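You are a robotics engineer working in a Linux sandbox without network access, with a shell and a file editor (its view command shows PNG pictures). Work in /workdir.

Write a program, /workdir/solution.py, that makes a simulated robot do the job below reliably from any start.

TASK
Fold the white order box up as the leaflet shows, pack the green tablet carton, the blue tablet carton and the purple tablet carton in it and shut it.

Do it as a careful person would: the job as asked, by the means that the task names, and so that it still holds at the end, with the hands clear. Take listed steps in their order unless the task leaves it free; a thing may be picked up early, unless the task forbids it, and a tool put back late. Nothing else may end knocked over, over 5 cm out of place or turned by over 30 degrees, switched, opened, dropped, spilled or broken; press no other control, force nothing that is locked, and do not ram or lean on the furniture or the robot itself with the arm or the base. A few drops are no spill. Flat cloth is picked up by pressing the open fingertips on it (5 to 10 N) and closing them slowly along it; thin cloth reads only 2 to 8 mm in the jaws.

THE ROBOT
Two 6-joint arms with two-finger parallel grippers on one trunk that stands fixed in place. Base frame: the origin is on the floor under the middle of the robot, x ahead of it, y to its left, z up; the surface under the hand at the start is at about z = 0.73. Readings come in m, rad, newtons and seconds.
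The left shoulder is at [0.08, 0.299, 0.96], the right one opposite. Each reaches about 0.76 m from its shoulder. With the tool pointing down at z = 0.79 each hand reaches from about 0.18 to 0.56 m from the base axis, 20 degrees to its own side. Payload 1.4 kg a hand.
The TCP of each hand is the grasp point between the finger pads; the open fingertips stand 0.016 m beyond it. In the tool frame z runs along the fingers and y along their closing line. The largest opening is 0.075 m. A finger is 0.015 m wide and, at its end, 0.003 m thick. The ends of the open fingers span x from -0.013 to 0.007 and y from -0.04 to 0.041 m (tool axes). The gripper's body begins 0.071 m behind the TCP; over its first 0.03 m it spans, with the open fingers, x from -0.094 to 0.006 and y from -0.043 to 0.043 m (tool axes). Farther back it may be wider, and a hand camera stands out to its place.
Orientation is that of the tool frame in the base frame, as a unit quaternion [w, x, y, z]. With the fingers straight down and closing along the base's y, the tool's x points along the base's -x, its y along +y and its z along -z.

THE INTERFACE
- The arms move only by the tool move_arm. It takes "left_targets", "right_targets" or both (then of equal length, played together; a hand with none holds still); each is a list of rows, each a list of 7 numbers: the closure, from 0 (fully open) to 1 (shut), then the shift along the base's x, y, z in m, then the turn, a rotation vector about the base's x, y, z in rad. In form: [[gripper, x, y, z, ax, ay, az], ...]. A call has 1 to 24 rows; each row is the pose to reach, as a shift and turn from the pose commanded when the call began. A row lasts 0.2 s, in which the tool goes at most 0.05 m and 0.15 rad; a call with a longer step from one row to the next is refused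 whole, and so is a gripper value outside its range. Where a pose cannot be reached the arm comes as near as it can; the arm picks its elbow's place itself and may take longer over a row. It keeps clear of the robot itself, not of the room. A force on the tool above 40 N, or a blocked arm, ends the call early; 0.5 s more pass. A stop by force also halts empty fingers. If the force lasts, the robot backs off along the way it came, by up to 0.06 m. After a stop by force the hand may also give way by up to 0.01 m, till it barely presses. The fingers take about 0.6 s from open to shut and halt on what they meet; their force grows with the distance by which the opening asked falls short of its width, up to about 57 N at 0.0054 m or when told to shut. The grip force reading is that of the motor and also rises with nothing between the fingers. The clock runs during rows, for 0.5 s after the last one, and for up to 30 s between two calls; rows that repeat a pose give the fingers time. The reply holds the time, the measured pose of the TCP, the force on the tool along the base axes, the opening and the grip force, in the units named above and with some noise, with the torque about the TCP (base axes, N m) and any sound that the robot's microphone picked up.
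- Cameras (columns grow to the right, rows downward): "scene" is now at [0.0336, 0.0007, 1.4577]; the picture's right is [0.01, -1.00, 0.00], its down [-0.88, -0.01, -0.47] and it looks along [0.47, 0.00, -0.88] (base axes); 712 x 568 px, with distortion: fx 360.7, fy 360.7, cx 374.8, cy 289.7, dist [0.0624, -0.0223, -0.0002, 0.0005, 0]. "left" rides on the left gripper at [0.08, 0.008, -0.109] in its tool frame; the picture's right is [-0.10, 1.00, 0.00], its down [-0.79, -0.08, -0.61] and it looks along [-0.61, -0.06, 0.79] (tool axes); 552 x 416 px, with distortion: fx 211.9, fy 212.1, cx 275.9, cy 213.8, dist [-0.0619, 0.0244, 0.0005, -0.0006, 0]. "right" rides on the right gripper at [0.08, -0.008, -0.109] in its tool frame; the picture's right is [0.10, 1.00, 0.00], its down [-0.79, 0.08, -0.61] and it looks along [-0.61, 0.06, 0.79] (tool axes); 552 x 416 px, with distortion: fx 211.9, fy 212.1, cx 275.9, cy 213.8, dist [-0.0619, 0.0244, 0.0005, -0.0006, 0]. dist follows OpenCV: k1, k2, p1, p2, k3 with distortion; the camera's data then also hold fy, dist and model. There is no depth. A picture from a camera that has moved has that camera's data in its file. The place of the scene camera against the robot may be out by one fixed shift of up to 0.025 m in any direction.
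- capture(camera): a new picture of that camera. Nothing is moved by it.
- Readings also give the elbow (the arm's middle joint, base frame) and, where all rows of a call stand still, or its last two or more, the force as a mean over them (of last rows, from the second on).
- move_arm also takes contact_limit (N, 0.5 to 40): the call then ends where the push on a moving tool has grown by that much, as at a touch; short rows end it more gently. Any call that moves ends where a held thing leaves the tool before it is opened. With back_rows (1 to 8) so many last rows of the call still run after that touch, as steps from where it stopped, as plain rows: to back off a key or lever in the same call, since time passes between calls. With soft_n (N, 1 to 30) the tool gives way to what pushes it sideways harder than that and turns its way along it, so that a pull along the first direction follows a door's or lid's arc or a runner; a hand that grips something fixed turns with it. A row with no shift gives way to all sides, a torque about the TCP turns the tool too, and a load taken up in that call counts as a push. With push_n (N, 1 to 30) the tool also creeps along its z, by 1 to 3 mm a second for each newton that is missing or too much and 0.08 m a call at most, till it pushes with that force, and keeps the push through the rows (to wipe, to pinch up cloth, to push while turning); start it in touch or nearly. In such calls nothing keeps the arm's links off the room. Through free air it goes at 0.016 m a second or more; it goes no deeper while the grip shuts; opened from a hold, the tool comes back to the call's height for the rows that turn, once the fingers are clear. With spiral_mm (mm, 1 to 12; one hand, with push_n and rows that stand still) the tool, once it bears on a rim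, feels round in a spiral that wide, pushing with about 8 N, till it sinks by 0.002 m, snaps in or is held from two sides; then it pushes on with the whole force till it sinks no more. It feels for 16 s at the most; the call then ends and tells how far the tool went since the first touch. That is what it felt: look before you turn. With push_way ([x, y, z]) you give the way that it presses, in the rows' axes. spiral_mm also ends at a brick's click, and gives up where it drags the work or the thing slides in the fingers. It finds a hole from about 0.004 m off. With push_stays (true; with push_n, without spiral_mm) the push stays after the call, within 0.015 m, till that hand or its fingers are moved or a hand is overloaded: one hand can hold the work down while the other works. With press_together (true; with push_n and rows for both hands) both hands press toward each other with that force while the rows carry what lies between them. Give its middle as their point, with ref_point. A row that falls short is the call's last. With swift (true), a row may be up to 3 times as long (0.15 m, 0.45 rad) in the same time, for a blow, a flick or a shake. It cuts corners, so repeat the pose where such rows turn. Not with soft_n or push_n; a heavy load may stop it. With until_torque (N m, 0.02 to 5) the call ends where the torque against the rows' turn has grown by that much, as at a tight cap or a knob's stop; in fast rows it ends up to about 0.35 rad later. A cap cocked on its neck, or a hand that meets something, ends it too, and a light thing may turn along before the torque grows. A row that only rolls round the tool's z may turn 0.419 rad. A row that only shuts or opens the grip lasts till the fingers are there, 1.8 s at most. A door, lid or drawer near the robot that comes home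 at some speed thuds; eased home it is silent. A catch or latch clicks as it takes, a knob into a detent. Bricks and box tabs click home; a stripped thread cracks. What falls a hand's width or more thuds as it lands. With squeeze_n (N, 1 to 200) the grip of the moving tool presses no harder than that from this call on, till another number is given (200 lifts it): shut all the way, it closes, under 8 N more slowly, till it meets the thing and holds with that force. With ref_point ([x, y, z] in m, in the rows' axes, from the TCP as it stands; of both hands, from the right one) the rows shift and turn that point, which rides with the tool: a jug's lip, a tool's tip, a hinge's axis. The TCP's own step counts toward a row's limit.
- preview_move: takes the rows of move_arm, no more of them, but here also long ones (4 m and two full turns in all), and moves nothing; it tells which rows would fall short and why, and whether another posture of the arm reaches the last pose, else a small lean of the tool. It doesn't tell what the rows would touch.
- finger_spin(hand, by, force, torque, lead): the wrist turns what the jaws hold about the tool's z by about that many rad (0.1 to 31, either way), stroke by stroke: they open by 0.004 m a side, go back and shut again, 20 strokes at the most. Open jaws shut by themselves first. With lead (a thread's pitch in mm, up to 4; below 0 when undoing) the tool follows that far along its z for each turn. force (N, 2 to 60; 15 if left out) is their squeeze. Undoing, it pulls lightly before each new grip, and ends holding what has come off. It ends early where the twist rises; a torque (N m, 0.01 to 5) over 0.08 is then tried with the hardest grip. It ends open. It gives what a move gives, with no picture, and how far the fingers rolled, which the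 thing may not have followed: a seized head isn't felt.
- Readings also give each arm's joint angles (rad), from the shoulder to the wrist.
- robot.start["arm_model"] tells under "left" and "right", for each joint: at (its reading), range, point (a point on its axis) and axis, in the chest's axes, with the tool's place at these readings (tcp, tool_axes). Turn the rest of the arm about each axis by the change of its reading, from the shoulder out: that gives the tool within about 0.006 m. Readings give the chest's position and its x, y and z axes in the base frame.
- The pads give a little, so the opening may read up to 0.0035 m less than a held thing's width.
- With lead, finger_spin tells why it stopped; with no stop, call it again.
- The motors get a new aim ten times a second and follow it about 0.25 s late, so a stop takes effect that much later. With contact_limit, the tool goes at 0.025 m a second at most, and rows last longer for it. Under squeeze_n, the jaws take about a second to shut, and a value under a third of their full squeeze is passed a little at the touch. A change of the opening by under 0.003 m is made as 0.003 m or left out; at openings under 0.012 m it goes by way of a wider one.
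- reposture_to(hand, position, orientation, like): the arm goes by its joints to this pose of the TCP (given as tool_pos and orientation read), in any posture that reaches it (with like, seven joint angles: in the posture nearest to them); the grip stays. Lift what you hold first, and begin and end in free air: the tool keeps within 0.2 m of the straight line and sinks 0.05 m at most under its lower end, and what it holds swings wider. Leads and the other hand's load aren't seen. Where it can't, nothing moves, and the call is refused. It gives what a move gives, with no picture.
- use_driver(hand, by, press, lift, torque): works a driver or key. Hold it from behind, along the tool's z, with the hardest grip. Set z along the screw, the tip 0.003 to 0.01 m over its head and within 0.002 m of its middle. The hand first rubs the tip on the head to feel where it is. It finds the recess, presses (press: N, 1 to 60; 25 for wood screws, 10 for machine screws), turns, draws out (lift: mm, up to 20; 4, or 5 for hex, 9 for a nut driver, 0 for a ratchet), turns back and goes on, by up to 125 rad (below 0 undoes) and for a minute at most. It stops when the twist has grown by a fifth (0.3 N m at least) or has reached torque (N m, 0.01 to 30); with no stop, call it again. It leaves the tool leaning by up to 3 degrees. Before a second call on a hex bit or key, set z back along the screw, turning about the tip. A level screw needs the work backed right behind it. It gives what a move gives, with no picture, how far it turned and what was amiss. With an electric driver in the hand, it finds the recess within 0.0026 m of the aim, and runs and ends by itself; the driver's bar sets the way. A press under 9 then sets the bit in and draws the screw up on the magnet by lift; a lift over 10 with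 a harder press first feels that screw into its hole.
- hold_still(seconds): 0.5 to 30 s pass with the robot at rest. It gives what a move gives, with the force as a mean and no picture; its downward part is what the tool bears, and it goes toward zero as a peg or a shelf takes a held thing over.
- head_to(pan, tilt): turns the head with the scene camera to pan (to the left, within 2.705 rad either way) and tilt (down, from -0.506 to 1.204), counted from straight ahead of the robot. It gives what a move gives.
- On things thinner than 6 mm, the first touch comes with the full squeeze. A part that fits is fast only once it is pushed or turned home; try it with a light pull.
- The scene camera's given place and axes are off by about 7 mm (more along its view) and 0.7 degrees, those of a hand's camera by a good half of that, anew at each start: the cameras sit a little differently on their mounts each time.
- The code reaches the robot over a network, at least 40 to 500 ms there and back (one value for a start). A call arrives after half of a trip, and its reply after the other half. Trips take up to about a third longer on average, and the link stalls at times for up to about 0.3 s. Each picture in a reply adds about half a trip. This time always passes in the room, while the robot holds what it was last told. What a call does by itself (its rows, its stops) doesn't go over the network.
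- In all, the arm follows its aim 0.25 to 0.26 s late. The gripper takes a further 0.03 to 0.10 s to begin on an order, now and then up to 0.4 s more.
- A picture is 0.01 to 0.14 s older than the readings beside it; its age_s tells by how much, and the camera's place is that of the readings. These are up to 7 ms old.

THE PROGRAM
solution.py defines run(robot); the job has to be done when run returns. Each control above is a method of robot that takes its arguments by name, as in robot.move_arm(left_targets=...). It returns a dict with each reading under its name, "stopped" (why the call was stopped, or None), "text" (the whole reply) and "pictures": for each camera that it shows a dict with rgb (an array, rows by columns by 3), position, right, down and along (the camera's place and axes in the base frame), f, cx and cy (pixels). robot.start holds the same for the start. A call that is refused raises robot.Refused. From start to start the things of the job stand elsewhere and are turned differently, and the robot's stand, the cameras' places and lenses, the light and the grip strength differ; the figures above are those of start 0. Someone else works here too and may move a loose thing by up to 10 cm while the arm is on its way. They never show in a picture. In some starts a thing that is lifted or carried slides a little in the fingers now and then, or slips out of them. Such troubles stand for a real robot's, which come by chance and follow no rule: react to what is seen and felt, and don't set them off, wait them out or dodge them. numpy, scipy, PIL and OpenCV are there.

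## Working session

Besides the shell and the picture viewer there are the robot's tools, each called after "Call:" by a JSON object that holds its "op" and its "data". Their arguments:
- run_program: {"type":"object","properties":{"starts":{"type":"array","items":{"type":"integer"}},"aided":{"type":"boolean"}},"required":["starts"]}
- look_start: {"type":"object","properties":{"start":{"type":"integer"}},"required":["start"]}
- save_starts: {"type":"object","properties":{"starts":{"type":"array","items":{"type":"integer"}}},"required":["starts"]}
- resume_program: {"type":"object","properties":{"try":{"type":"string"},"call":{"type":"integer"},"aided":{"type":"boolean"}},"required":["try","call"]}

Start 0 reads:
t: 0.0
left_tool_pos: [0.3808, 0.2872, 0.9412]
left_orientation: [0.003, 0.003, 1.0, 0.006]
left_contact_force: [0.6, 0.1, -0.4]
left_ft_torque: [0.04, -0.03, -0.02]
left_grip_width: 0.075
left_grasp_force: 0.1
left_joint angles: [0.042, 0.36, 0.0, 1.552, 1.225, 1.583, 0.037]
left_elbow: [0.1731, 0.295, 1.2069]
right_tool_pos: [0.2567, -0.082, 1.0094]
right_orientation: [-0.007, -0.009, 1.0, 0.002]
right_contact_force: [0.8, 1.1, 0.2]
right_ft_torque: [0.01, 0.0, -0.01]
right_grip_width: 0.075
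right_grasp_force: 0.1
right_joint angles: [0.731, 0.216, 0.0, 1.47, 1.464, 1.559, 0.716]
right_elbow: [0.117, -0.2491, 1.2179]
chest position: [-0.0, 0.0001, 0.96]
chest axes: [[1.0, 0.0004, 0.0], [-0.0004, 1.0, 0.0], [0.0, 0.0, 1.0]]
head pan, tilt: [0.009, 1.086]
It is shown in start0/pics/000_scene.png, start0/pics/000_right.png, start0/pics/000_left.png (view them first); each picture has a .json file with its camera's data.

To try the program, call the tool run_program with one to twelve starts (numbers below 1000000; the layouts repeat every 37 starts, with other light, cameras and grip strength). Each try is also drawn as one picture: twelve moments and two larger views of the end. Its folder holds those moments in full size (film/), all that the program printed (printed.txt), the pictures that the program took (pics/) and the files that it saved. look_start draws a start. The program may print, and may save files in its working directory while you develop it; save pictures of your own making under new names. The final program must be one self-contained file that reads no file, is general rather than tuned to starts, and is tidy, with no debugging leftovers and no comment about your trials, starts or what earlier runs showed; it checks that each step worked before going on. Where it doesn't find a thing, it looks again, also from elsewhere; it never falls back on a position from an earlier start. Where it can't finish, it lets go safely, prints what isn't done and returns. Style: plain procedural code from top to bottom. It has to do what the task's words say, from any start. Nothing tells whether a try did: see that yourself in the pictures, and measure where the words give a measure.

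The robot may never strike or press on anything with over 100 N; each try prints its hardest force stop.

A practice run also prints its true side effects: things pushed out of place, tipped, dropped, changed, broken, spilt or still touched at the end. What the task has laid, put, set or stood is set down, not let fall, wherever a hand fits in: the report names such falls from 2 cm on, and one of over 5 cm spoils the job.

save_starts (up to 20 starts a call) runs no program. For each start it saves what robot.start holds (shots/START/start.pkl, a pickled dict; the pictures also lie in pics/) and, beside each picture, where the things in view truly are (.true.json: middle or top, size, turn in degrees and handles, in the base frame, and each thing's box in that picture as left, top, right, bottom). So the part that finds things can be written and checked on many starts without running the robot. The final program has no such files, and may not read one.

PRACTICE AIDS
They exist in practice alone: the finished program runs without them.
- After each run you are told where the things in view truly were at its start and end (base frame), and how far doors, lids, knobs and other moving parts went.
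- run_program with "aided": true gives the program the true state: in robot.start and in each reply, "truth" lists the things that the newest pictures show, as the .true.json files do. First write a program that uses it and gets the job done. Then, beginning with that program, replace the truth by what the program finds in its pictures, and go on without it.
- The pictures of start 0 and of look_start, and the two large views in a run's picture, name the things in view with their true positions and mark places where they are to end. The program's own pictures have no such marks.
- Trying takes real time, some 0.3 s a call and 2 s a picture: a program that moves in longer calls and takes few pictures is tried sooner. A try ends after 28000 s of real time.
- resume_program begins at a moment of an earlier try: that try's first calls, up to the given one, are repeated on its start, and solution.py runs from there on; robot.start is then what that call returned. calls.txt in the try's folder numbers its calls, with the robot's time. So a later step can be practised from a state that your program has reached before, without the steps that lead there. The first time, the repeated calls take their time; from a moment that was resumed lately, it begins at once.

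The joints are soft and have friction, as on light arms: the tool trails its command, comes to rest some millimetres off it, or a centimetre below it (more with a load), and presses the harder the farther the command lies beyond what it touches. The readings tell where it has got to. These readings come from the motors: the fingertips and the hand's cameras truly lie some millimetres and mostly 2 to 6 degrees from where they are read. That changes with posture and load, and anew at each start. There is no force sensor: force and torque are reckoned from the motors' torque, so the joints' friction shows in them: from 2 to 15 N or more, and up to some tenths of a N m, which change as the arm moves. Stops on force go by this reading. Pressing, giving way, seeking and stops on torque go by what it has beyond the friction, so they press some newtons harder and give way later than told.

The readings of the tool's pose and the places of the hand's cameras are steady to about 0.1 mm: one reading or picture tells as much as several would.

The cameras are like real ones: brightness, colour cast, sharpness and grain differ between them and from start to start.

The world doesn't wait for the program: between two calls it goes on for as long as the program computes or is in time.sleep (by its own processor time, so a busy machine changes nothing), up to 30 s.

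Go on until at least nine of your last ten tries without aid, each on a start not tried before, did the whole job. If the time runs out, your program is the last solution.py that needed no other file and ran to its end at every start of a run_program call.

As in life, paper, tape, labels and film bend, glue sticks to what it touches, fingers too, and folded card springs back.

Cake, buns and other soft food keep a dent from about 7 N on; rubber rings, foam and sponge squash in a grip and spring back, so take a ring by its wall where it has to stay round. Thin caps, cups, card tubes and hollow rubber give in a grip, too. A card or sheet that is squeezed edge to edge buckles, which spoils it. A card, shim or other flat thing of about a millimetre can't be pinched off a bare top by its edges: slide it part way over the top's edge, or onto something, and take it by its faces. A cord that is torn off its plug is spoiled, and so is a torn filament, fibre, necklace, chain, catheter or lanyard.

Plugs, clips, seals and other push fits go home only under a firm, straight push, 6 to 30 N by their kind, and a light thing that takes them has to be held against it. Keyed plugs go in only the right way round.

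```bash
cd /workdir; ls -laR . | head -50; cat start0/pics/*.json; nproc; free -g; python3 -V; pip list 2>/dev/null
```

```text
.:
total 16
drwxr-xr-x  4 agent agent 4096 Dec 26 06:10 .
drwxr-xr-x 22 root  root  4096 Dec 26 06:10 ..
drwxr-xr-x  2 agent agent 4096 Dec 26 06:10 pics
drwxr-xr-x  3 agent agent 4096 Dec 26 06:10 start0

./pics:
total 8
drwxr-xr-x 2 agent agent 4096 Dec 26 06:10 .
drwxr-xr-x 4 agent agent 4096 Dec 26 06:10 ..

./start0:
total 12
drwxr-xr-x 3 agent agent 4096 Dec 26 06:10 .
drwxr-xr-x 4 agent agent 4096 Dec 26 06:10 ..
drwxr-xr-x 2 agent agent 4096 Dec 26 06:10 pics

./start0/pics:
total 1192
drwxr-xr-x 2 agent agent   4096 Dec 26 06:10 .
drwxr-xr-x 3 agent agent   4096 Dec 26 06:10 ..
-rw-r--r-- 1 agent agent    277 Jan  1  1970 000_left.json
-rw-r--r-- 1 agent agent 329338 Jan  1  1970 000_left.png
-rw-r--r-- 1 agent agent    277 Jan  1  1970 000_right.json
-rw-r--r-- 1 agent agent 301396 Jan  1  1970 000_right.png
-rw-r--r-- 1 agent agent    273 Jan  1  1970 000_scene.json
-rw-r--r-- 1 agent agent 564999 Jan  1  1970 000_scene.png
{"position": [0.2995, 0.2954, 1.0509], "right": [0.1025, 0.9947, 0.0109], "down": [0.7845, -0.0875, 0.614], "along": [0.6116, -0.0544, -0.7893], "f": 211.9, "cx": 275.9, "cy": 213.8, "fy": 212.1, "dist": [-0.0619, 0.0244, 0.0005, -0.0006, 0], "model": "radial", "age_s": 0.122}{"position": [0.178, -0.0908, 1.1203], "right": [-0.1139, 0.9934, 0.0046], "down": [0.7955, 0.0884, 0.5995], "along": [0.5952, 0.0719, -0.8003], "f": 211.9, "cx": 275.9, "cy": 213.8, "fy": 212.1, "dist": [-0.0619, 0.0244, 0.0005, -0.0006, 0], "model": "radial", "age_s": 0.139}{"position": [0.0336, 0.0007, 1.4577], "right": [0.0087, -1.0, 0.0], "down": [-0.8845, -0.0077, -0.4664], "along": [0.4664, 0.004, -0.8846], "f": 360.7, "cx": 374.8, "cy":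 289.7, "fy": 360.7, "dist": [0.0624, -0.0223, -0.0002, 0.0005, 0], "model": "radial", "age_s": 0.129}2
               total        used        free      shared  buff/cache   available
Mem:               3           0           3           0           0           3
Swap:              0           0           0
Python 3.13.15
```

View /workdir/start0/pics/000_scene.png

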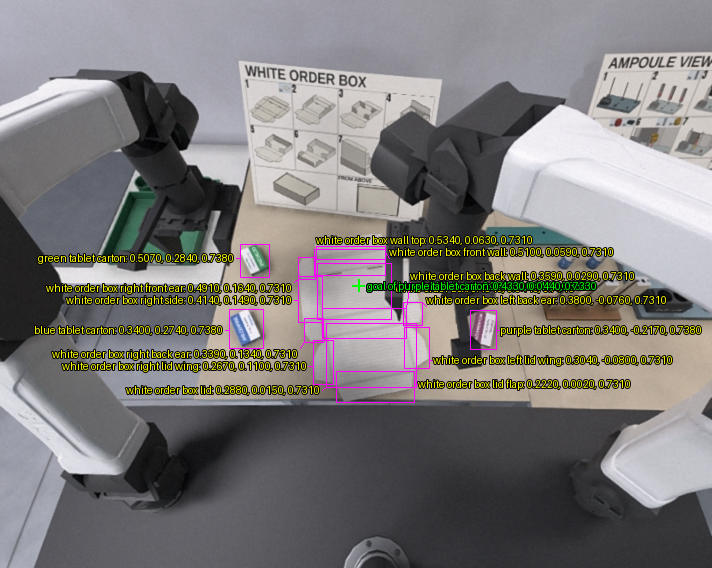

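View /workdir/start0/pics/000_left.png

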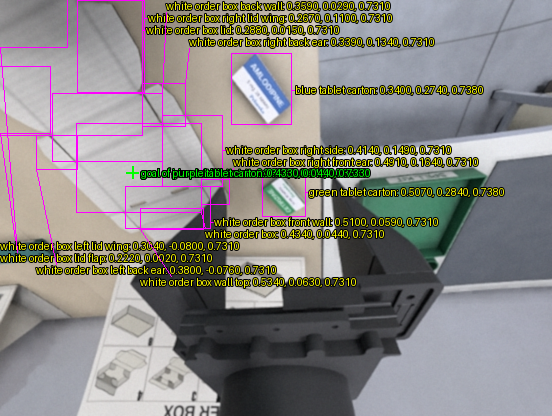

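View /workdir/start0/pics/000_right.png

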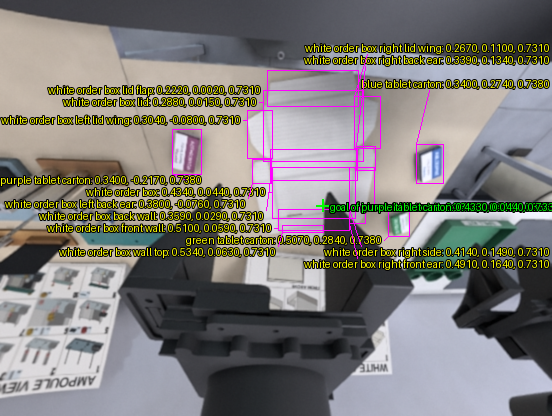

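Call:
{"op": "save_starts", "data": {"starts": [0,1,2,3,4,5,6,7,8,9,10,11,12,13,14,15,16,17,18,19]}}

```text
shots/0: start.pkl, pics/000_scene.true.json, pics/000_right.true.json, pics/000_left.true.json
shots/1: start.pkl, pics/000_scene.true.json, pics/000_right.true.json, pics/000_left.true.json
shots/2: start.pkl, pics/000_scene.true.json, pics/000_right.true.json, pics/000_left.true.json
shots/3: start.pkl, pics/000_scene.true.json, pics/000_right.true.json, pics/000_left.true.json
shots/4: start.pkl, pics/000_scene.true.json, pics/000_right.true.json, pics/000_left.true.json
shots/5: start.pkl, pics/000_scene.true.json, pics/000_right.true.json, pics/000_left.true.json
shots/6: start.pkl, pics/000_scene.true.json, pics/000_right.true.json, pics/000_left.true.json
shots/7: start.pkl, pics/000_scene.true.json, pics/000_right.true.json, pics/000_left.true.json
shots/8: start.pkl, pics/000_scene.true.json, pics/000_right.true.json, pics/000_left.true.json
shots/9: start.pkl, pics/000_scene.true.json, pics/000_right.true.json, pics/000_left.true.json
shots/10: start.pkl, pics/000_scene.true.json, pics/000_right.true.json, pics/000_left.true.json
shots/11: start.pkl, pics/000_scene.true.json, pics/000_right.true.json, pics/000_left.true.json
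shots/12: start.pkl, pics/000_scene.true.json, pics/000_right.true.json, pics/000_left.true.json
shots/13: start.pkl, pics/000_scene.true.json, pics/000_right.true.json, pics/000_left.true.json
shots/14: start.pkl, pics/000_scene.true.json, pics/000_right.true.json, pics/000_left.true.json
shots/15: start.pkl, pics/000_scene.true.json, pics/000_right.true.json, pics/000_left.true.json
shots/16: start.pkl, pics/000_scene.true.json, pics/000_right.true.json, pics/000_left.true.json
shots/17: start.pkl, pics/000_scene.true.json, pics/000_right.true.json, pics/000_left.true.json
shots/18: start.pkl, pics/000_scene.true.json, pics/000_right.true.json, pics/000_left.true.json
shots/19: start.pkl, pics/000_scene.true.json, pics/000_right.true.json, pics/000_left.true.json
```

```bash
cd /workdir; ls shots/0/pics; cat shots/0/pics/000_scene.true.json; echo; python3 -c "
import pickle
s=pickle.load(open('shots/0/start.pkl','rb'))
for k,v in s.items():
    if k=='pictures':
        for c,p in v.items(): print(c,{a:(b.shape if a=='rgb' else b) for a,b in p.items()})
    else: print(k,':',v)
"; python3 -c "
import numpy,scipy,cv2,PIL; print(numpy.__version__,scipy.__version__,cv2.__version__,PIL.__version__)
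import importlib
for m in ['mujoco','matplotlib','skimage','torch','numba']:
    try: importlib.import_module(m); print(m,'yes')
    except Exception as e: print(m,'no')
"
```

```text
000_left.json
000_left.png
000_left.true.json
000_right.json
000_right.png
000_right.true.json
000_scene.json
000_scene.png
000_scene.true.json
{"time_s": 0.0, "things": [{"name": "white order box", "centre": [0.434, 0.044, 0.731], "size": [0.173, 0.113, 0.003], "yaw": 101.0, "tilt": 0, "foot_top_z": [0.73, 0.733], "box": [317, 263, 391, 319]}, {"name": "green tablet carton", "centre": [0.507, 0.284, 0.738], "size": [0.072, 0.04, 0.017], "yaw": -150.0, "tilt": 0, "foot_top_z": [0.73, 0.747], "box": [240, 244, 269, 277]}, {"name": "white order box inside", "top": [0.433, 0.044, 0.733], "size": [0.146, 0.076], "yaw": 101.0}, {"name": "blue tablet carton", "centre": [0.34, 0.274, 0.738], "size": [0.072, 0.04, 0.017], "yaw": 31.0, "tilt": 0, "foot_top_z": [0.73, 0.747], "box": [229, 309, 263, 348]}, {"name": "purple tablet carton", "centre": [0.34, -0.217, 0.738], "size": [0.072, 0.04, 0.017], "yaw": -18.0, "tilt": 0, "foot_top_z": [0.73, 0.747], "box": [470, 310, 496, 349]}, {"name": "white order box right side", "centre": [0.414, 0.149, 0.731], "moves": "turns", "axis": [0.98, 0.19, 0.0], "pivot": [0.418, 0.129, 0.731], "now": 0.0, "shut_open": [90.0, 0.0], "box": [298, 276, 322, 322]}, {"name": "white order box right back ear", "centre": [0.339, 0.134, 0.731], "handles": [[0.323, 0.127, 0.731]], "moves": "turns", "axis": [-0.19, 0.98, 0.0], "pivot": [0.361, 0.139, 0.731], "now": 0.0, "shut_open": [90.0, 0.0], "box": [304, 318, 323, 342]}, {"name": "white order box right front ear", "centre": [0.491, 0.164, 0.731], "handles": [[0.511, 0.164, 0.731]], "moves": "turns", "axis": [0.19, -0.98, 0.0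], "pivot": [0.466, 0.16, 0.731], "now": -0.0, "shut_open": [90.0, 0.0], "box": [298, 257, 315, 279]}, {"name": "white order box left lid wing", "centre": [0.304, -0.08, 0.731], "handles": [[0.297, -0.092, 0.731]], "moves": "turns", "axis": [-0.98, -0.19, 0.0], "pivot": [0.304, -0.065, 0.731], "now": 0.0, "shut_open": [90.0, 0.0], "box": [404, 327, 429, 368]}, {"name": "white order box lid flap", "centre": [0.222, 0.002, 0.731], "handles": [[0.213, 0.001, 0.731]], "moves": "turns", "axis": [-0.19, 0.98, 0.0], "pivot": [0.238, 0.005, 0.731], "now": 0.0, "shut_open": [90.0, 0.0], "box": [336, 371, 414, 402]}, {"name": "white order box lid", "centre": [0.288, 0.015, 0.731], "moves": "turns", "axis": [-0.19, 0.98, 0.0], "pivot": [0.339, 0.025, 0.731], "now": -0.0, "shut_open": [90.0, 0.0], "box": [326, 323, 416, 387]}, {"name": "white order box right lid wing", "centre": [0.267, 0.11, 0.731], "handles": [[0.256, 0.118, 0.731]], "moves": "turns", "axis": [0.98, 0.19, 0.0], "pivot": [0.272, 0.096, 0.731], "now": 0.0, "shut_open": [90.0, 0.0], "box": [313, 340, 333, 384]}, {"name": "white order box left back ear", "centre": [0.38, -0.076, 0.731], "handles": [[0.361, -0.071, 0.731]], "moves": "turns", "axis": [-0.19, 0.98, 0.0], "pivot": [0.403, -0.072, 0.731], "now": 0.0, "shut_open": [90.0, 0.0], "box": [403, 302, 422, 325]}, {"name": "white order box back wall", "centre": [0.359, 0.029, 0.731], "moves": "turns", "axis": [-0.19, 0.98, 0.0], "pivot": [0.379, 0.033, 0.731], "now": -0.0, "shut_open": [90.0, 0.0], "box": [322, 308, 406, 338]}, {"name": "white order box front wall", "centre": [0.51, 0.059, 0.731], "moves": "turns", "axis": [0.19, -0.98, 0.0], "pivot": [0.49, 0.055, 0.731], "now": -0.0, "shut_open": [90.0, 0.0], "box": [314, 249, 385, 275]}, {"name": "white order box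 wall top", "centre": [0.534, 0.063, 0.731], "moves": "turns", "axis": [0.19, -0.98, 0.0], "pivot": [0.53, 0.063, 0.731], "now": -0.0, "shut_open": [90.0, 0.0], "box": [316, 246, 385, 259]}]}
stopped : None
text : t: 0.0
left_tool_pos: [0.3808, 0.2872, 0.9412]
left_orientation: [0.003, 0.003, 1.0, 0.006]
left_contact_force: [0.6, 0.1, -0.4]
left_ft_torque: [0.04, -0.03, -0.02]
left_grip_width: 0.075
left_grasp_force: 0.1
left_joint angles: [0.042, 0.36, 0.0, 1.552, 1.225, 1.583, 0.037]
left_elbow: [0.1731, 0.295, 1.2069]
right_tool_pos: [0.2567, -0.082, 1.0094]
right_orientation: [-0.007, -0.009, 1.0, 0.002]
right_contact_force: [0.8, 1.1, 0.2]
right_ft_torque: [0.01, 0.0, -0.01]
right_grip_width: 0.075
right_grasp_force: 0.1
right_joint angles: [0.731, 0.216, 0.0, 1.47, 1.464, 1.559, 0.716]
right_elbow: [0.117, -0.2491, 1.2179]
chest position: [-0.0, 0.0001, 0.96]
chest axes: [[1.0, 0.0004, 0.0], [-0.0004, 1.0, 0.0], [0.0, 0.0, 1.0]]
head pan, tilt: [0.009, 1.086]
t : 0.0
left_tool_pos : [0.3808, 0.2872, 0.9412]
left_orientation : [0.003, 0.003, 1.0, 0.006]
left_contact_force : [0.6, 0.1, -0.4]
left_ft_torque : [0.04, -0.03, -0.02]
left_grip_width : 0.075
left_grasp_force : 0.1
left_joint angles : [0.042, 0.36, 0.0, 1.552, 1.225, 1.583, 0.037]
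left_elbow : [0.1731, 0.295, 1.2069]
right_tool_pos : [0.2567, -0.082, 1.0094]
right_orientation : [-0.007, -0.009, 1.0, 0.002]
right_contact_force : [0.8, 1.1, 0.2]
right_ft_torque : [0.01, 0.0, -0.01]
right_grip_width : 0.075
right_grasp_force : 0.1
right_joint angles : [0.731, 0.216, 0.0, 1.47, 1.464, 1.559, 0.716]
right_elbow : [0.117, -0.2491, 1.2179]
chest position : [-0.0, 0.0001, 0.96]
chest axes : [[1.0, 0.0004, 0.0], [-0.0004, 1.0, 0.0], [0.0, 0.0, 1.0]]
head pan, tilt : [0.009, 1.086]
scene {'position': array([3.3600e-02, 7.0000e-04, 1.4577e+00]), 'right': array([ 0.0087, -1.    ,  0.    ]), 'down': array([-0.8845, -0.0077, -0.4664]), 'along': array([ 0.4664,  0.004 , -0.8846]), 'f': 360.7, 'cx': 374.8, 'cy': 289.7, 'fy': 360.7, 'dist': array([ 0.0624, -0.0223, -0.0002,  0.0005,  0.    ]), 'model': 'radial', 'age_s': 0.129, 'rgb': (568, 712, 3)}
right {'position': array([ 0.178 , -0.0908,  1.1203]), 'right': array([-0.1139,  0.9934,  0.0046]), 'down': array([0.7955, 0.0884, 0.5995]), 'along': array([ 0.5952,  0.0719, -0.8003]), 'f': 211.9, 'cx': 275.9, 'cy': 213.8, 'fy': 212.1, 'dist': array([-0.0619,  0.0244,  0.0005, -0.0006,  0.    ]), 'model': 'radial', 'age_s': 0.139, 'rgb': (416, 552, 3)}
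left {'position': array([0.2995, 0.2954, 1.0509]), 'right': array([0.1025, 0.9947, 0.0109]), 'down': array([ 0.7845, -0.0875,  0.614 ]), 'along': array([ 0.6116, -0.0544, -0.7893]), 'f': 211.9, 'cx': 275.9, 'cy': 213.8, 'fy': 212.1, 'dist': array([-0.0619,  0.0244,  0.0005, -0.0006,  0.    ]), 'model': 'radial', 'age_s': 0.122, 'rgb': (416, 552, 3)}
arm_model : {'left': {'at': [0.04136, 0.36024, 0.0, 1.5509, 1.22557, 1.58249, 0.0363], 'range': [[-2.58309, 3.01942], [-1.53589, 2.05949], [0.0, 0.0], [0.03491, 3.05433], [-1.53589, 1.53589], [0.03491, 3.10669], [-2.05949, 2.05949]], 'point': [[0.06, 0.3, -0.0409], [0.08, 0.2991, 0.0], [0.08, 0.2991, 0.0], [0.173, 0.2953, 0.2471], [0.4237, 0.2849, 0.2218], [0.4635, 0.2833, 0.148], [0.4243, 0.2854, 0.1125]], 'axis': [[0.0, 0.0, -1.0], [0.0413, 0.9991, 0.0], [0.0, 0.0, 0.0], [0.0413, 0.9991, 0.0], [0.0413, 0.9991, 0.0], [0.9991, -0.0413, 0.0047], [-0.0052, -0.0115, 0.9999]], 'slides': [False, False, False, False, False, False, False], 'tcp': [0.3809, 0.2871, -0.0187], 'tool_axes': [[-1.0, 0.005, -0.0051], [0.0049, 0.9999, 0.0115], [0.0052, 0.0115, -0.9999]]}, 'right': {'at': [0.73147, 0.21677, 0.0, 1.46974, 1.46381, 1.55823, 0.71506], 'range': [[-2.58309, 3.01942], [-1.53589, 2.05949], [0.0, 0.0], [0.03491, 3.05433], [-1.53589, 1.53589], [0.03491, 3.10669], [-2.05949, 2.05949]], 'point': [[0.06, -0.3, -0.0409], [0.0749, -0.2866, 0.0], [0.0749, -0.2866, 0.0], [0.1171, -0.2487, 0.2578], [0.3034, -0.0815, 0.2892], [0.3323, -0.0556, 0.2148], [0.3024, -0.0818, 0.1799]], 'axis': [[0.0, 0.0, 1.0], [-0.668, 0.7441, 0.0], [0.0, 0.0, 0.0], [-0.668, 0.7441, 0.0], [-0.668, 0.7441, 0.0], [-0.7441, -0.668, 0.0087], [-0.0148, 0.0035, -0.9999]], 'slides': [False, False, False, False, False, False, False], 'tcp': [0.2565, -0.0821, 0.0495], 'tool_axes':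 [[-0.9998, -0.0165, 0.0147], [-0.0165, 0.9999, 0.0038], [-0.0148, 0.0035, -0.9999]]}}
2.3.5 1.16.1 4.12.0 12.3.0
mujoco yes
matplotlib no
skimage no
torch no
numba no
```

Call:
{"op": "save_starts", "data": {"starts": [20,21,22,23,24,25,26,27,28,29,30,31,32,33,34,35,36]}}

```text
shots/20: start.pkl, pics/000_scene.true.json, pics/000_right.true.json, pics/000_left.true.json
shots/21: start.pkl, pics/000_scene.true.json, pics/000_right.true.json, pics/000_left.true.json
shots/22: start.pkl, pics/000_scene.true.json, pics/000_right.true.json, pics/000_left.true.json
shots/23: start.pkl, pics/000_scene.true.json, pics/000_right.true.json, pics/000_left.true.json
shots/24: start.pkl, pics/000_scene.true.json, pics/000_right.true.json, pics/000_left.true.json
shots/25: start.pkl, pics/000_scene.true.json, pics/000_right.true.json, pics/000_left.true.json
shots/26: start.pkl, pics/000_scene.true.json, pics/000_right.true.json, pics/000_left.true.json
shots/27: start.pkl, pics/000_scene.true.json, pics/000_right.true.json, pics/000_left.true.json
shots/28: start.pkl, pics/000_scene.true.json, pics/000_right.true.json, pics/000_left.true.json
shots/29: start.pkl, pics/000_scene.true.json, pics/000_right.true.json, pics/000_left.true.json
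shots/30: start.pkl, pics/000_scene.true.json, pics/000_right.true.json, pics/000_left.true.json
shots/31: start.pkl, pics/000_scene.true.json, pics/000_right.true.json, pics/000_left.true.json
shots/32: start.pkl, pics/000_scene.true.json, pics/000_right.true.json, pics/000_left.true.json
shots/33: start.pkl, pics/000_scene.true.json, pics/000_right.true.json, pics/000_left.true.json
shots/34: start.pkl, pics/000_scene.true.json, pics/000_right.true.json, pics/000_left.true.json
shots/35: start.pkl, pics/000_scene.true.json, pics/000_right.true.json, pics/000_left.true.json
shots/36: start.pkl, pics/000_scene.true.json, pics/000_right.true.json, pics/000_left.true.json
```

```bash
cd /workdir; python3 -c "
import json,pickle
for i in range(37):
    d={}
    for c in ['scene','left','right']:
        for t in json.load(open(f'shots/{i}/pics/000_{c}.true.json'))['things']: d[t['name']]=t
    s=pickle.load(open(f'shots/{i}/start.pkl','rb'))
    b=d['white order box']
    print(i,b['centre'],b['size'],b['yaw'],d.get('white order box inside',{}).get('size'),'|',*[ (n[0],d[n+' tablet carton']['centre'][:2],d[n+' tablet carton']['yaw']) if n+' tablet carton' in d else None for n in ['green','blue','purple']], {tuple(d[k]['size']) for k in d if 'carton' in k},[k for k in d if 'white order' not in k and 'tablet' not in k])
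"
```

```text
0 [0.434, 0.044, 0.731] [0.173, 0.113, 0.003] 101.0 [0.146, 0.076] | ('g', [0.507, 0.284], -150.0) ('b', [0.34, 0.274], 31.0) ('p', [0.34, -0.217], -18.0) {(0.072, 0.04, 0.017)} []
1 [0.291, 0.069, 0.731] [0.173, 0.113, 0.003] -67.0 [0.146, 0.076] | ('g', [0.32, 0.284], 88.0) ('b', [0.512, 0.281], -146.0) ('p', [0.287, -0.189], 126.0) {(0.072, 0.04, 0.017)} []
2 [0.411, 0.079, 0.731] [0.173, 0.113, 0.003] -93.0 [0.146, 0.076] | ('g', [0.405, 0.28], -38.0) ('b', [0.623, 0.24], 139.0) ('p', [0.365, -0.146], 128.0) {(0.072, 0.04, 0.017)} []
3 [0.362, 0.041, 0.731] [0.173, 0.113, 0.003] -92.0 [0.146, 0.076] | ('g', [0.297, 0.239], -75.0) ('b', [0.568, 0.216], -68.0) ('p', [0.476, -0.179], -165.0) {(0.072, 0.04, 0.017)} []
4 [0.359, 0.01, 0.731] [0.173, 0.113, 0.003] -93.0 [0.146, 0.076] | ('g', [0.303, 0.261], -142.0) ('b', [0.516, 0.186], -15.0) ('p', [0.472, -0.189], 132.0) {(0.072, 0.04, 0.017)} []
5 [0.354, 0.06, 0.731] [0.173, 0.113, 0.003] -82.0 [0.146, 0.076] | ('g', [0.279, 0.286], 71.0) ('b', [0.449, 0.258], 170.0) ('p', [0.396, -0.168], 154.0) {(0.072, 0.04, 0.017)} []
6 [0.363, 0.019, 0.731] [0.173, 0.113, 0.003] -96.0 [0.146, 0.076] | ('g', [0.338, 0.226], 70.0) ('b', [0.451, 0.222], -106.0) ('p', [0.403, -0.184], 39.0) {(0.072, 0.04, 0.017)} ['grooved post']
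7 [0.4, -0.059, 0.731] [0.173, 0.113, 0.003] -88.0 [0.146, 0.076] | ('g', [0.267, 0.171], 113.0) ('b', [0.428, 0.13], 142.0) ('p', [0.371, -0.259], 173.0) {(0.072, 0.04, 0.017)} []
8 [0.263, -0.102, 0.731] [0.173, 0.113, 0.003] -150.0 [0.146, 0.076] | ('g', [0.366, 0.074], -82.0) ('b', [0.518, -0.12], -55.0) None {(0.072, 0.04, 0.017)} ['leaflet']
9 [0.435, -0.032, 0.731] [0.173, 0.113, 0.003] -105.0 [0.146, 0.076] | ('g', [0.646, 0.105], 33.0) ('b', [0.542, 0.142], 168.0) ('p', [0.471, -0.395], -82.0) {(0.072, 0.04, 0.017)} []
10 [0.471, -0.092, 0.731] [0.173, 0.113, 0.003] 96.0 [0.146, 0.076] | ('g', [0.333, 0.162], -123.0) ('b', [0.219, 0.185], 126.0) ('p', [0.344, -0.271], -149.0) {(0.072, 0.04, 0.017)} ['grooved post']
11 [0.558, 0.17, 0.731] [0.173, 0.113, 0.003] 148.0 [0.146, 0.076] | ('g', [0.385, 0.27], -175.0) ('b', [0.329, 0.001], -98.0) ('p', [0.377, -0.199], -51.0) {(0.072, 0.04, 0.017)} ['grooved post']
12 [0.389, 0.05, 0.731] [0.173, 0.113, 0.003] -115.0 [0.146, 0.076] | ('g', [0.354, 0.259], 77.0) ('b', [0.561, 0.239], 109.0) ('p', [0.525, -0.199], -86.0) {(0.072, 0.04, 0.017)} []
13 [0.382, 0.03, 0.731] [0.173, 0.113, 0.003] 170.0 [0.146, 0.076] | ('g', [0.351, 0.243], 105.0) ('b', [0.487, 0.234], -141.0) ('p', [0.524, -0.239], -83.0) {(0.072, 0.04, 0.017)} []
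14 [0.49, 0.014, 0.731] [0.173, 0.113, 0.003] -69.0 [0.146, 0.076] | ('g', [0.393, 0.187], -170.0) ('b', [0.58, 0.232], 163.0) ('p', [0.48, -0.253], 84.0) {(0.072, 0.04, 0.017)} []
15 [0.378, -0.134, 0.731] [0.173, 0.113, 0.003] -22.0 [0.146, 0.076] | ('g', [0.292, 0.143], 137.0) ('b', [0.591, 0.115], 101.0) ('p', [0.437, -0.378], -48.0) {(0.072, 0.04, 0.017)} []
16 [0.458, -0.092, 0.731] [0.173, 0.113, 0.003] -69.0 [0.146, 0.076] | ('g', [0.464, 0.131], -17.0) ('b', [0.624, 0.129], 54.0) ('p', [0.531, -0.352], 161.0) {(0.072, 0.04, 0.017)} []
17 [0.432, 0.135, 0.731] [0.173, 0.113, 0.003] 111.0 [0.146, 0.076] | ('g', [0.259, 0.222], 18.0) ('b', [0.427, 0.326], -137.0) ('p', [0.383, -0.162], -89.0) {(0.072, 0.04, 0.017)} []
18 [0.412, -0.106, 0.731] [0.173, 0.113, 0.003] -68.0 [0.146, 0.076] | ('g', [0.33, 0.171], 90.0) ('b', [0.63, 0.114], 70.0) ('p', [0.575, -0.28], -159.0) {(0.072, 0.04, 0.017)} []
19 [0.448, -0.062, 0.731] [0.173, 0.113, 0.003] 109.0 [0.146, 0.076] | ('g', [0.465, 0.147], -99.0) ('b', [0.281, 0.147], -48.0) ('p', [0.275, -0.292], 58.0) {(0.072, 0.04, 0.017)} []
20 [0.464, 0.116, 0.731] [0.173, 0.113, 0.003] -59.0 [0.146, 0.076] | ('g', [0.42, 0.323], -42.0) ('b', [0.719, 0.342], 117.0) ('p', [0.468, -0.102], 124.0) {(0.072, 0.04, 0.017)} []
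21 [0.461, -0.092, 0.731] [0.173, 0.113, 0.003] -115.0 [0.146, 0.076] | ('g', [0.355, 0.124], 163.0) ('b', [0.621, 0.14], 153.0) ('p', [0.482, -0.347], 0.0) {(0.072, 0.04, 0.017)} ['grooved post']
22 [0.382, -0.039, 0.731] [0.173, 0.113, 0.003] -112.0 [0.146, 0.076] | ('g', [0.273, 0.157], 73.0) ('b', [0.565, 0.172], 173.0) ('p', [0.349, -0.284], -91.0) {(0.072, 0.04, 0.017)} []
23 [0.432, -0.127, 0.731] [0.173, 0.113, 0.003] 145.0 [0.146, 0.076] | ('g', [0.383, 0.116], 140.0) ('b', [0.665, -0.071], 174.0) ('p', [0.489, -0.418], -158.0) {(0.072, 0.04, 0.017)} []
24 [0.463, 0.181, 0.731] [0.173, 0.113, 0.003] -114.0 [0.146, 0.076] | ('g', [0.32, 0.338], 13.0) ('b', [0.564, 0.359], -140.0) ('p', [0.401, -0.086], 168.0) {(0.072, 0.04, 0.017)} []
25 [0.345, 0.02, 0.731] [0.173, 0.113, 0.003] -93.0 [0.146, 0.076] | ('g', [0.277, 0.215], 51.0) ('b', [0.603, 0.251], -107.0) ('p', [0.367, -0.24], 57.0) {(0.072, 0.04, 0.017)} []
26 [0.466, -0.005, 0.731] [0.173, 0.113, 0.003] -114.0 [0.146, 0.076] | ('g', [0.611, 0.194], 111.0) ('b', [0.519, 0.156], -160.0) ('p', [0.545, -0.26], -92.0) {(0.072, 0.04, 0.017)} ['grooved post']
27 [0.487, -0.029, 0.731] [0.173, 0.113, 0.003] -143.0 [0.146, 0.076] | ('g', [0.365, 0.276], 53.0) ('b', [0.5, 0.249], 116.0) ('p', [0.399, -0.289], 19.0) {(0.072, 0.04, 0.017)} []
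28 [0.333, 0.003, 0.731] [0.173, 0.113, 0.003] -106.0 [0.146, 0.076] | ('g', [0.289, 0.258], -4.0) ('b', [0.597, 0.121], -67.0) ('p', [0.495, -0.277], 40.0) {(0.072, 0.04, 0.017)} []
29 [0.473, -0.013, 0.731] [0.173, 0.113, 0.003] -76.0 [0.146, 0.076] | ('g', [0.594, 0.187], 3.0) ('b', [0.317, 0.159], -148.0) ('p', [0.375, -0.238], -117.0) {(0.072, 0.04, 0.017)} []
30 [0.401, 0.018, 0.731] [0.173, 0.113, 0.003] -57.0 [0.146, 0.076] | ('g', [0.299, 0.197], 34.0) ('b', [0.505, 0.242], 2.0) ('p', [0.294, -0.316], 157.0) {(0.072, 0.04, 0.017)} []
31 [0.286, -0.076, 0.731] [0.173, 0.113, 0.003] -86.0 [0.146, 0.076] | ('g', [0.363, 0.108], -167.0) ('b', [0.498, 0.176], 75.0) ('p', [0.35, -0.298], 155.0) {(0.072, 0.04, 0.017)} []
32 [0.482, -0.013, 0.731] [0.173, 0.113, 0.003] -72.0 [0.146, 0.076] | ('g', [0.512, 0.233], 117.0) ('b', [0.651, 0.279], 102.0) ('p', [0.538, -0.234], -69.0) {(0.072, 0.04, 0.017)} ['grooved post', 'peg board', 'battery']
33 [0.409, 0.129, 0.731] [0.173, 0.113, 0.003] -149.0 [0.146, 0.076] | ('g', [0.282, 0.284], -149.0) ('b', [0.479, 0.305], -9.0) ('p', [0.432, -0.164], -58.0) {(0.072, 0.04, 0.017)} []
34 [0.423, -0.096, 0.731] [0.173, 0.113, 0.003] -119.0 [0.146, 0.076] | ('g', [0.587, 0.169], -47.0) ('b', [0.454, 0.157], -174.0) ('p', [0.428, -0.33], -70.0) {(0.072, 0.04, 0.017)} ['grooved post']
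35 [0.411, -0.022, 0.731] [0.173, 0.113, 0.003] -125.0 [0.146, 0.076] | ('g', [0.511, 0.238], -92.0) ('b', [0.604, 0.255], 15.0) ('p', [0.362, -0.245], 145.0) {(0.072, 0.04, 0.017)} []
36 [0.498, 0.104, 0.731] [0.173, 0.113, 0.003] -63.0 [0.146, 0.076] | ('g', [0.382, 0.317], -136.0) ('b', [0.531, 0.329], 123.0) ('p', [0.499, -0.14], 154.0) {(0.072, 0.04, 0.017)} ['grooved post']
```

```bash
cd /workdir; python3 -c "
import pickle,cv2,numpy as np
ims=[]
for i in range(12):
    s=pickle.load(open(f'shots/{i}/start.pkl','rb'))
    im=s['pictures']['scene']['rgb'][:,:,::-1]
    im=cv2.resize(im,(480,384),interpolation=cv2.INTER_AREA).copy()
    cv2.putText(im,str(i),(5,20),0,0.7,(0,0,255),2)
    ims.append(im)
cv2.imwrite('pics/ov.png',np.vstack([np.hstack(ims[r*4:r*4+4]) for r in range(3)]))
"
```

```text
(no output)
```

View /workdir/pics/ov.png

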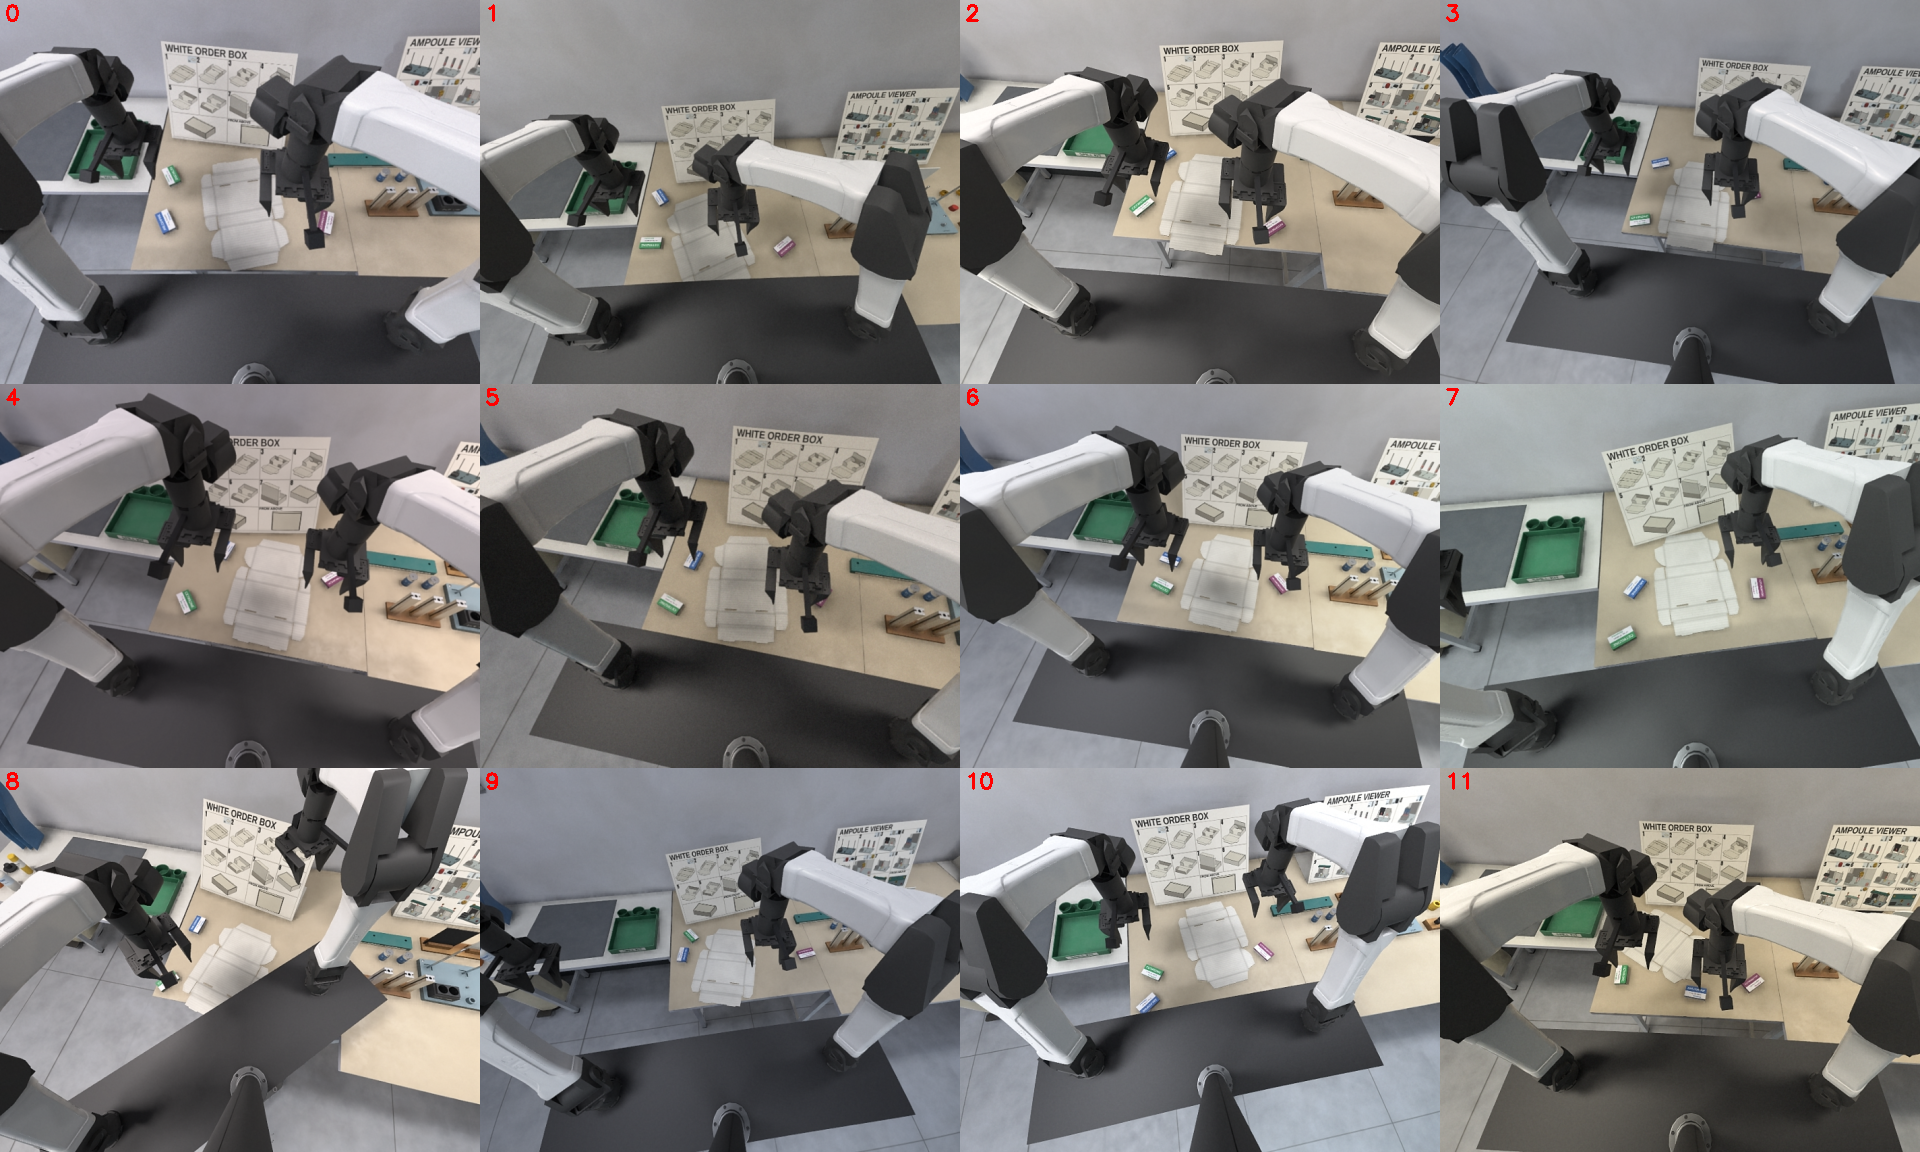

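```bash
cd /workdir; python3 -c "
import json,pickle,numpy as np,collections
acc=collections.defaultdict(lambda:collections.defaultdict(list))
for i in range(37):
    d={}
    for c in ['scene','left','right']:
        for t in json.load(open(f'shots/{i}/pics/000_{c}.true.json'))['things']: d[t['name']]=t
    b=d['white order box']
    a=np.radians(b['yaw']);R=np.array([[np.cos(a),-np.sin(a),0],[np.sin(a),np.cos(a),0],[0,0,1]])
    c=np.array(b['centre'])*[1,1,0]+[0,0,0.73]
    for n,t in d.items():
        if n.startswith('white order box'):
            for k in ['centre','pivot','top']:
                if k in t: acc[n][k].append(R.T@(np.array(t[k])-c)*1000)
            if 'axis' in t: acc[n]['axis'].append(R.T@t['axis'])
            if 'handles' in t: acc[n]['h'].append(R.T@(np.array(t['handles'][0])-c)*1000)
            if 'shut_open' in t: acc[n]['so'].append(t['shut_open'])
            if 'now' in t: acc[n]['now'].append([t['now']])
    for n,t in d.items():
        if 'white order' not in n and 'tablet' not in n and i in(8,32): print(t)
np.set_printoptions(precision=1,suppress=True)
for n in acc: print(n[16:],{k:np.mean(v,0) for k,v in acc[n].items()})
"
cat > solution.py <<'EOF'
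import numpy as np, cv2
from scipy.spatial.transform import Rotation as Rot
def st(r,h):
    q=r[h+'_orientation']; return np.array(r[h+'_tool_pos']),Rot.from_quat([q[1],q[2],q[3],q[0]])
def go(robot,r,h,p,R,g=0):
    p0,R0=st(r,h); d=np.array(p)-p0; rv=(R*R0.inv()).as_rotvec()
    n=int(max(np.linalg.norm(d)/0.045,np.linalg.norm(rv)/0.14))+1
    rows=[[g,*(d*(i+1)/n),*(rv*(i+1)/n)] for i in range(n)]
    r=robot.move_arm(**{h+'_targets':rows}); print(r['text'], list(r['pictures'])); return r
def run(robot):
    r=robot.start
    D=Rot.from_quat([0,1,0,0])
    r=go(robot,r,'left',[0.3,0.35,0.95],D)
    r=go(robot,r,'right',[0.3,-0.35,0.95],D)
    print(robot.capture(camera='scene')['text'])
    r=go(robot,r,'right',[0.4,-0.05,0.85],D)
    robot.capture(camera='right')
    r=go(robot,r,'right',[0.3,-0.05,0.83],D)
    robot.capture(camera='right')
    r=go(robot,r,'right',[0.5,-0.05,0.83],D)
    robot.capture(camera='right')
    r=go(robot,r,'right',[0.5,-0.0,0.92],Rot.from_rotvec([0,-0.6,0])*D)
    robot.capture(camera='right')
    r=go(robot,r,'right',[0.62,0.05,0.92],Rot.from_rotvec([0,-0.6,0])*D)
    robot.capture(camera='right')
    r=go(robot,r,'right',[0.62,-0.07,0.92],Rot.from_rotvec([0,-0.6,0])*D)
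    robot.capture(camera='right')
    print(robot.preview_move(right_targets=[[0,0.3,0,0,0,0,0]]))
EOF
```

```text
{'name': 'leaflet', 'centre': [0.557, -0.411, 0.863], 'size': [0.42, 0.193, 0.265], 'yaw': -147.0, 'tilt': 0, 'foot_top_z': [0.73, 0.995], 'box': [121, 113, 325, 313]}
{'name': 'grooved post', 'centre': [0.493, -0.374, 0.794], 'size': [0.024, 0.02, 0.112], 'yaw': -90.0, 'tilt': 0, 'foot_top_z': [0.738, 0.85], 'box': [287, 222, 305, 270]}
{'name': 'peg board', 'centre': [0.493, -0.43, 0.744], 'size': [0.15, 0.056, 0.028], 'yaw': -90.0, 'tilt': 0, 'foot_top_z': [0.73, 0.758], 'box': [234, 207, 304, 234]}
{'name': 'battery', 'centre': [0.603, -0.485, 0.755], 'size': [0.026, 0.026, 0.05], 'yaw': -90.0, 'tilt': 0, 'foot_top_z': [0.73, 0.78], 'box': [234, 248, 247, 270]}
 {'centre': array([0., 0., 1.])}
inside {'top': array([-0. ,  1.6,  3. ])}
right side {'centre': array([107.1,   0.2,   1. ]), 'pivot': array([86.5,  0.1,  1. ]), 'axis': array([ 0., -1.,  0.]), 'so': array([90.,  0.]), 'now': array([0.])}
right back ear {'centre': array([106.7,  76.6,   1. ]), 'pivot': array([107.8,  53.4,   1. ]), 'axis': array([1., 0., 0.]), 'h': array([102.7,  93.9,   1. ]), 'so': array([90.,  0.]), 'now': array([0.])}
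right front ear {'centre': array([107. , -78.7,   1. ]), 'pivot': array([107.8, -53. ,   1. ]), 'axis': array([-1., -0.,  0.]), 'h': array([102.9, -98.2,   1. ]), 'so': array([90.,  0.]), 'now': array([0.])}
left lid wing {'centre': array([-97. , 151.5,   1. ]), 'pivot': array([-82.2, 149.2,   1. ]), 'axis': array([0., 1., 0.]), 'h': array([-107.3,  160.6,    1. ]), 'so': array([90.,  0.]), 'now': array([0.])}
lid flap {'centre': array([ -0.1, 216.9,   1. ]), 'pivot': array([ -0.1, 200.6,   1. ]), 'axis': array([1., 0., 0.]), 'h': array([  0. , 225.6,   1. ]), 'so': array([90.,  0.]), 'now': array([0.])}
lid {'centre': array([ -0.2, 149.2,   1. ]), 'pivot': array([-0.2, 97.6,  1. ]), 'axis': array([1., 0., 0.]), 'so': array([90.,  0.]), 'now': array([0.])}
right lid wing {'centre': array([ 96.5, 151.7,   1. ]), 'pivot': array([ 81.7, 149.5,   1. ]), 'axis': array([ 0., -1.,  0.]), 'h': array([106.8, 161. ,   1. ]), 'so': array([90.,  0.]), 'now': array([0.])}
left back ear {'centre': array([-107. ,   76.4,    1. ]), 'pivot': array([-107.9,   53.1,    1. ]), 'axis': array([1., 0., 0.]), 'h': array([-98.5,  93.6,   1. ]), 'so': array([90.,  0.]), 'now': array([0.])}
back wall {'centre': array([-0.1, 77.2,  1. ]), 'pivot': array([-0.1, 56.5,  1. ]), 'axis': array([1., 0., 0.]), 'so': array([90.,  0.]), 'now': array([0.])}
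front wall {'centre': array([  0.2, -77.4,   1. ]), 'pivot': array([  0.1, -56.7,   1. ]), 'axis': array([-1., -0.,  0.]), 'so': array([90.,  0.]), 'now': array([0.])}
wall top {'centre': array([   0.1, -101.2,    1. ]), 'pivot': array([  0.2, -97.6,   1. ]), 'axis': array([-1., -0.,  0.]), 'so': array([90.,  0.]), 'now': array([0.])}
inner wall {'centre': array([   0.2, -124.6,    1. ]), 'pivot': array([   0.2, -104.4,    1. ]), 'axis': array([-1., -0.,  0.]), 'h': array([   0.4, -136.8,    1. ]), 'so': array([90.,  0.]), 'now': array([0.])}
left side {'centre': array([-107.1,   -0.3,    1. ]), 'pivot': array([-86.5,  -0.3,   1. ]), 'axis': array([-0.,  1.,  0.]), 'so': array([90.,  0.]), 'now': array([0.])}
left front ear {'centre': array([-106.8,  -79.1,    1. ]), 'pivot': array([-107.7,  -53.5,    1. ]), 'axis': array([-1., -0.,  0.]), 'h': array([-98.2, -98.7,   1. ]), 'so': array([90.,  0.]), 'now': array([0.])}
```

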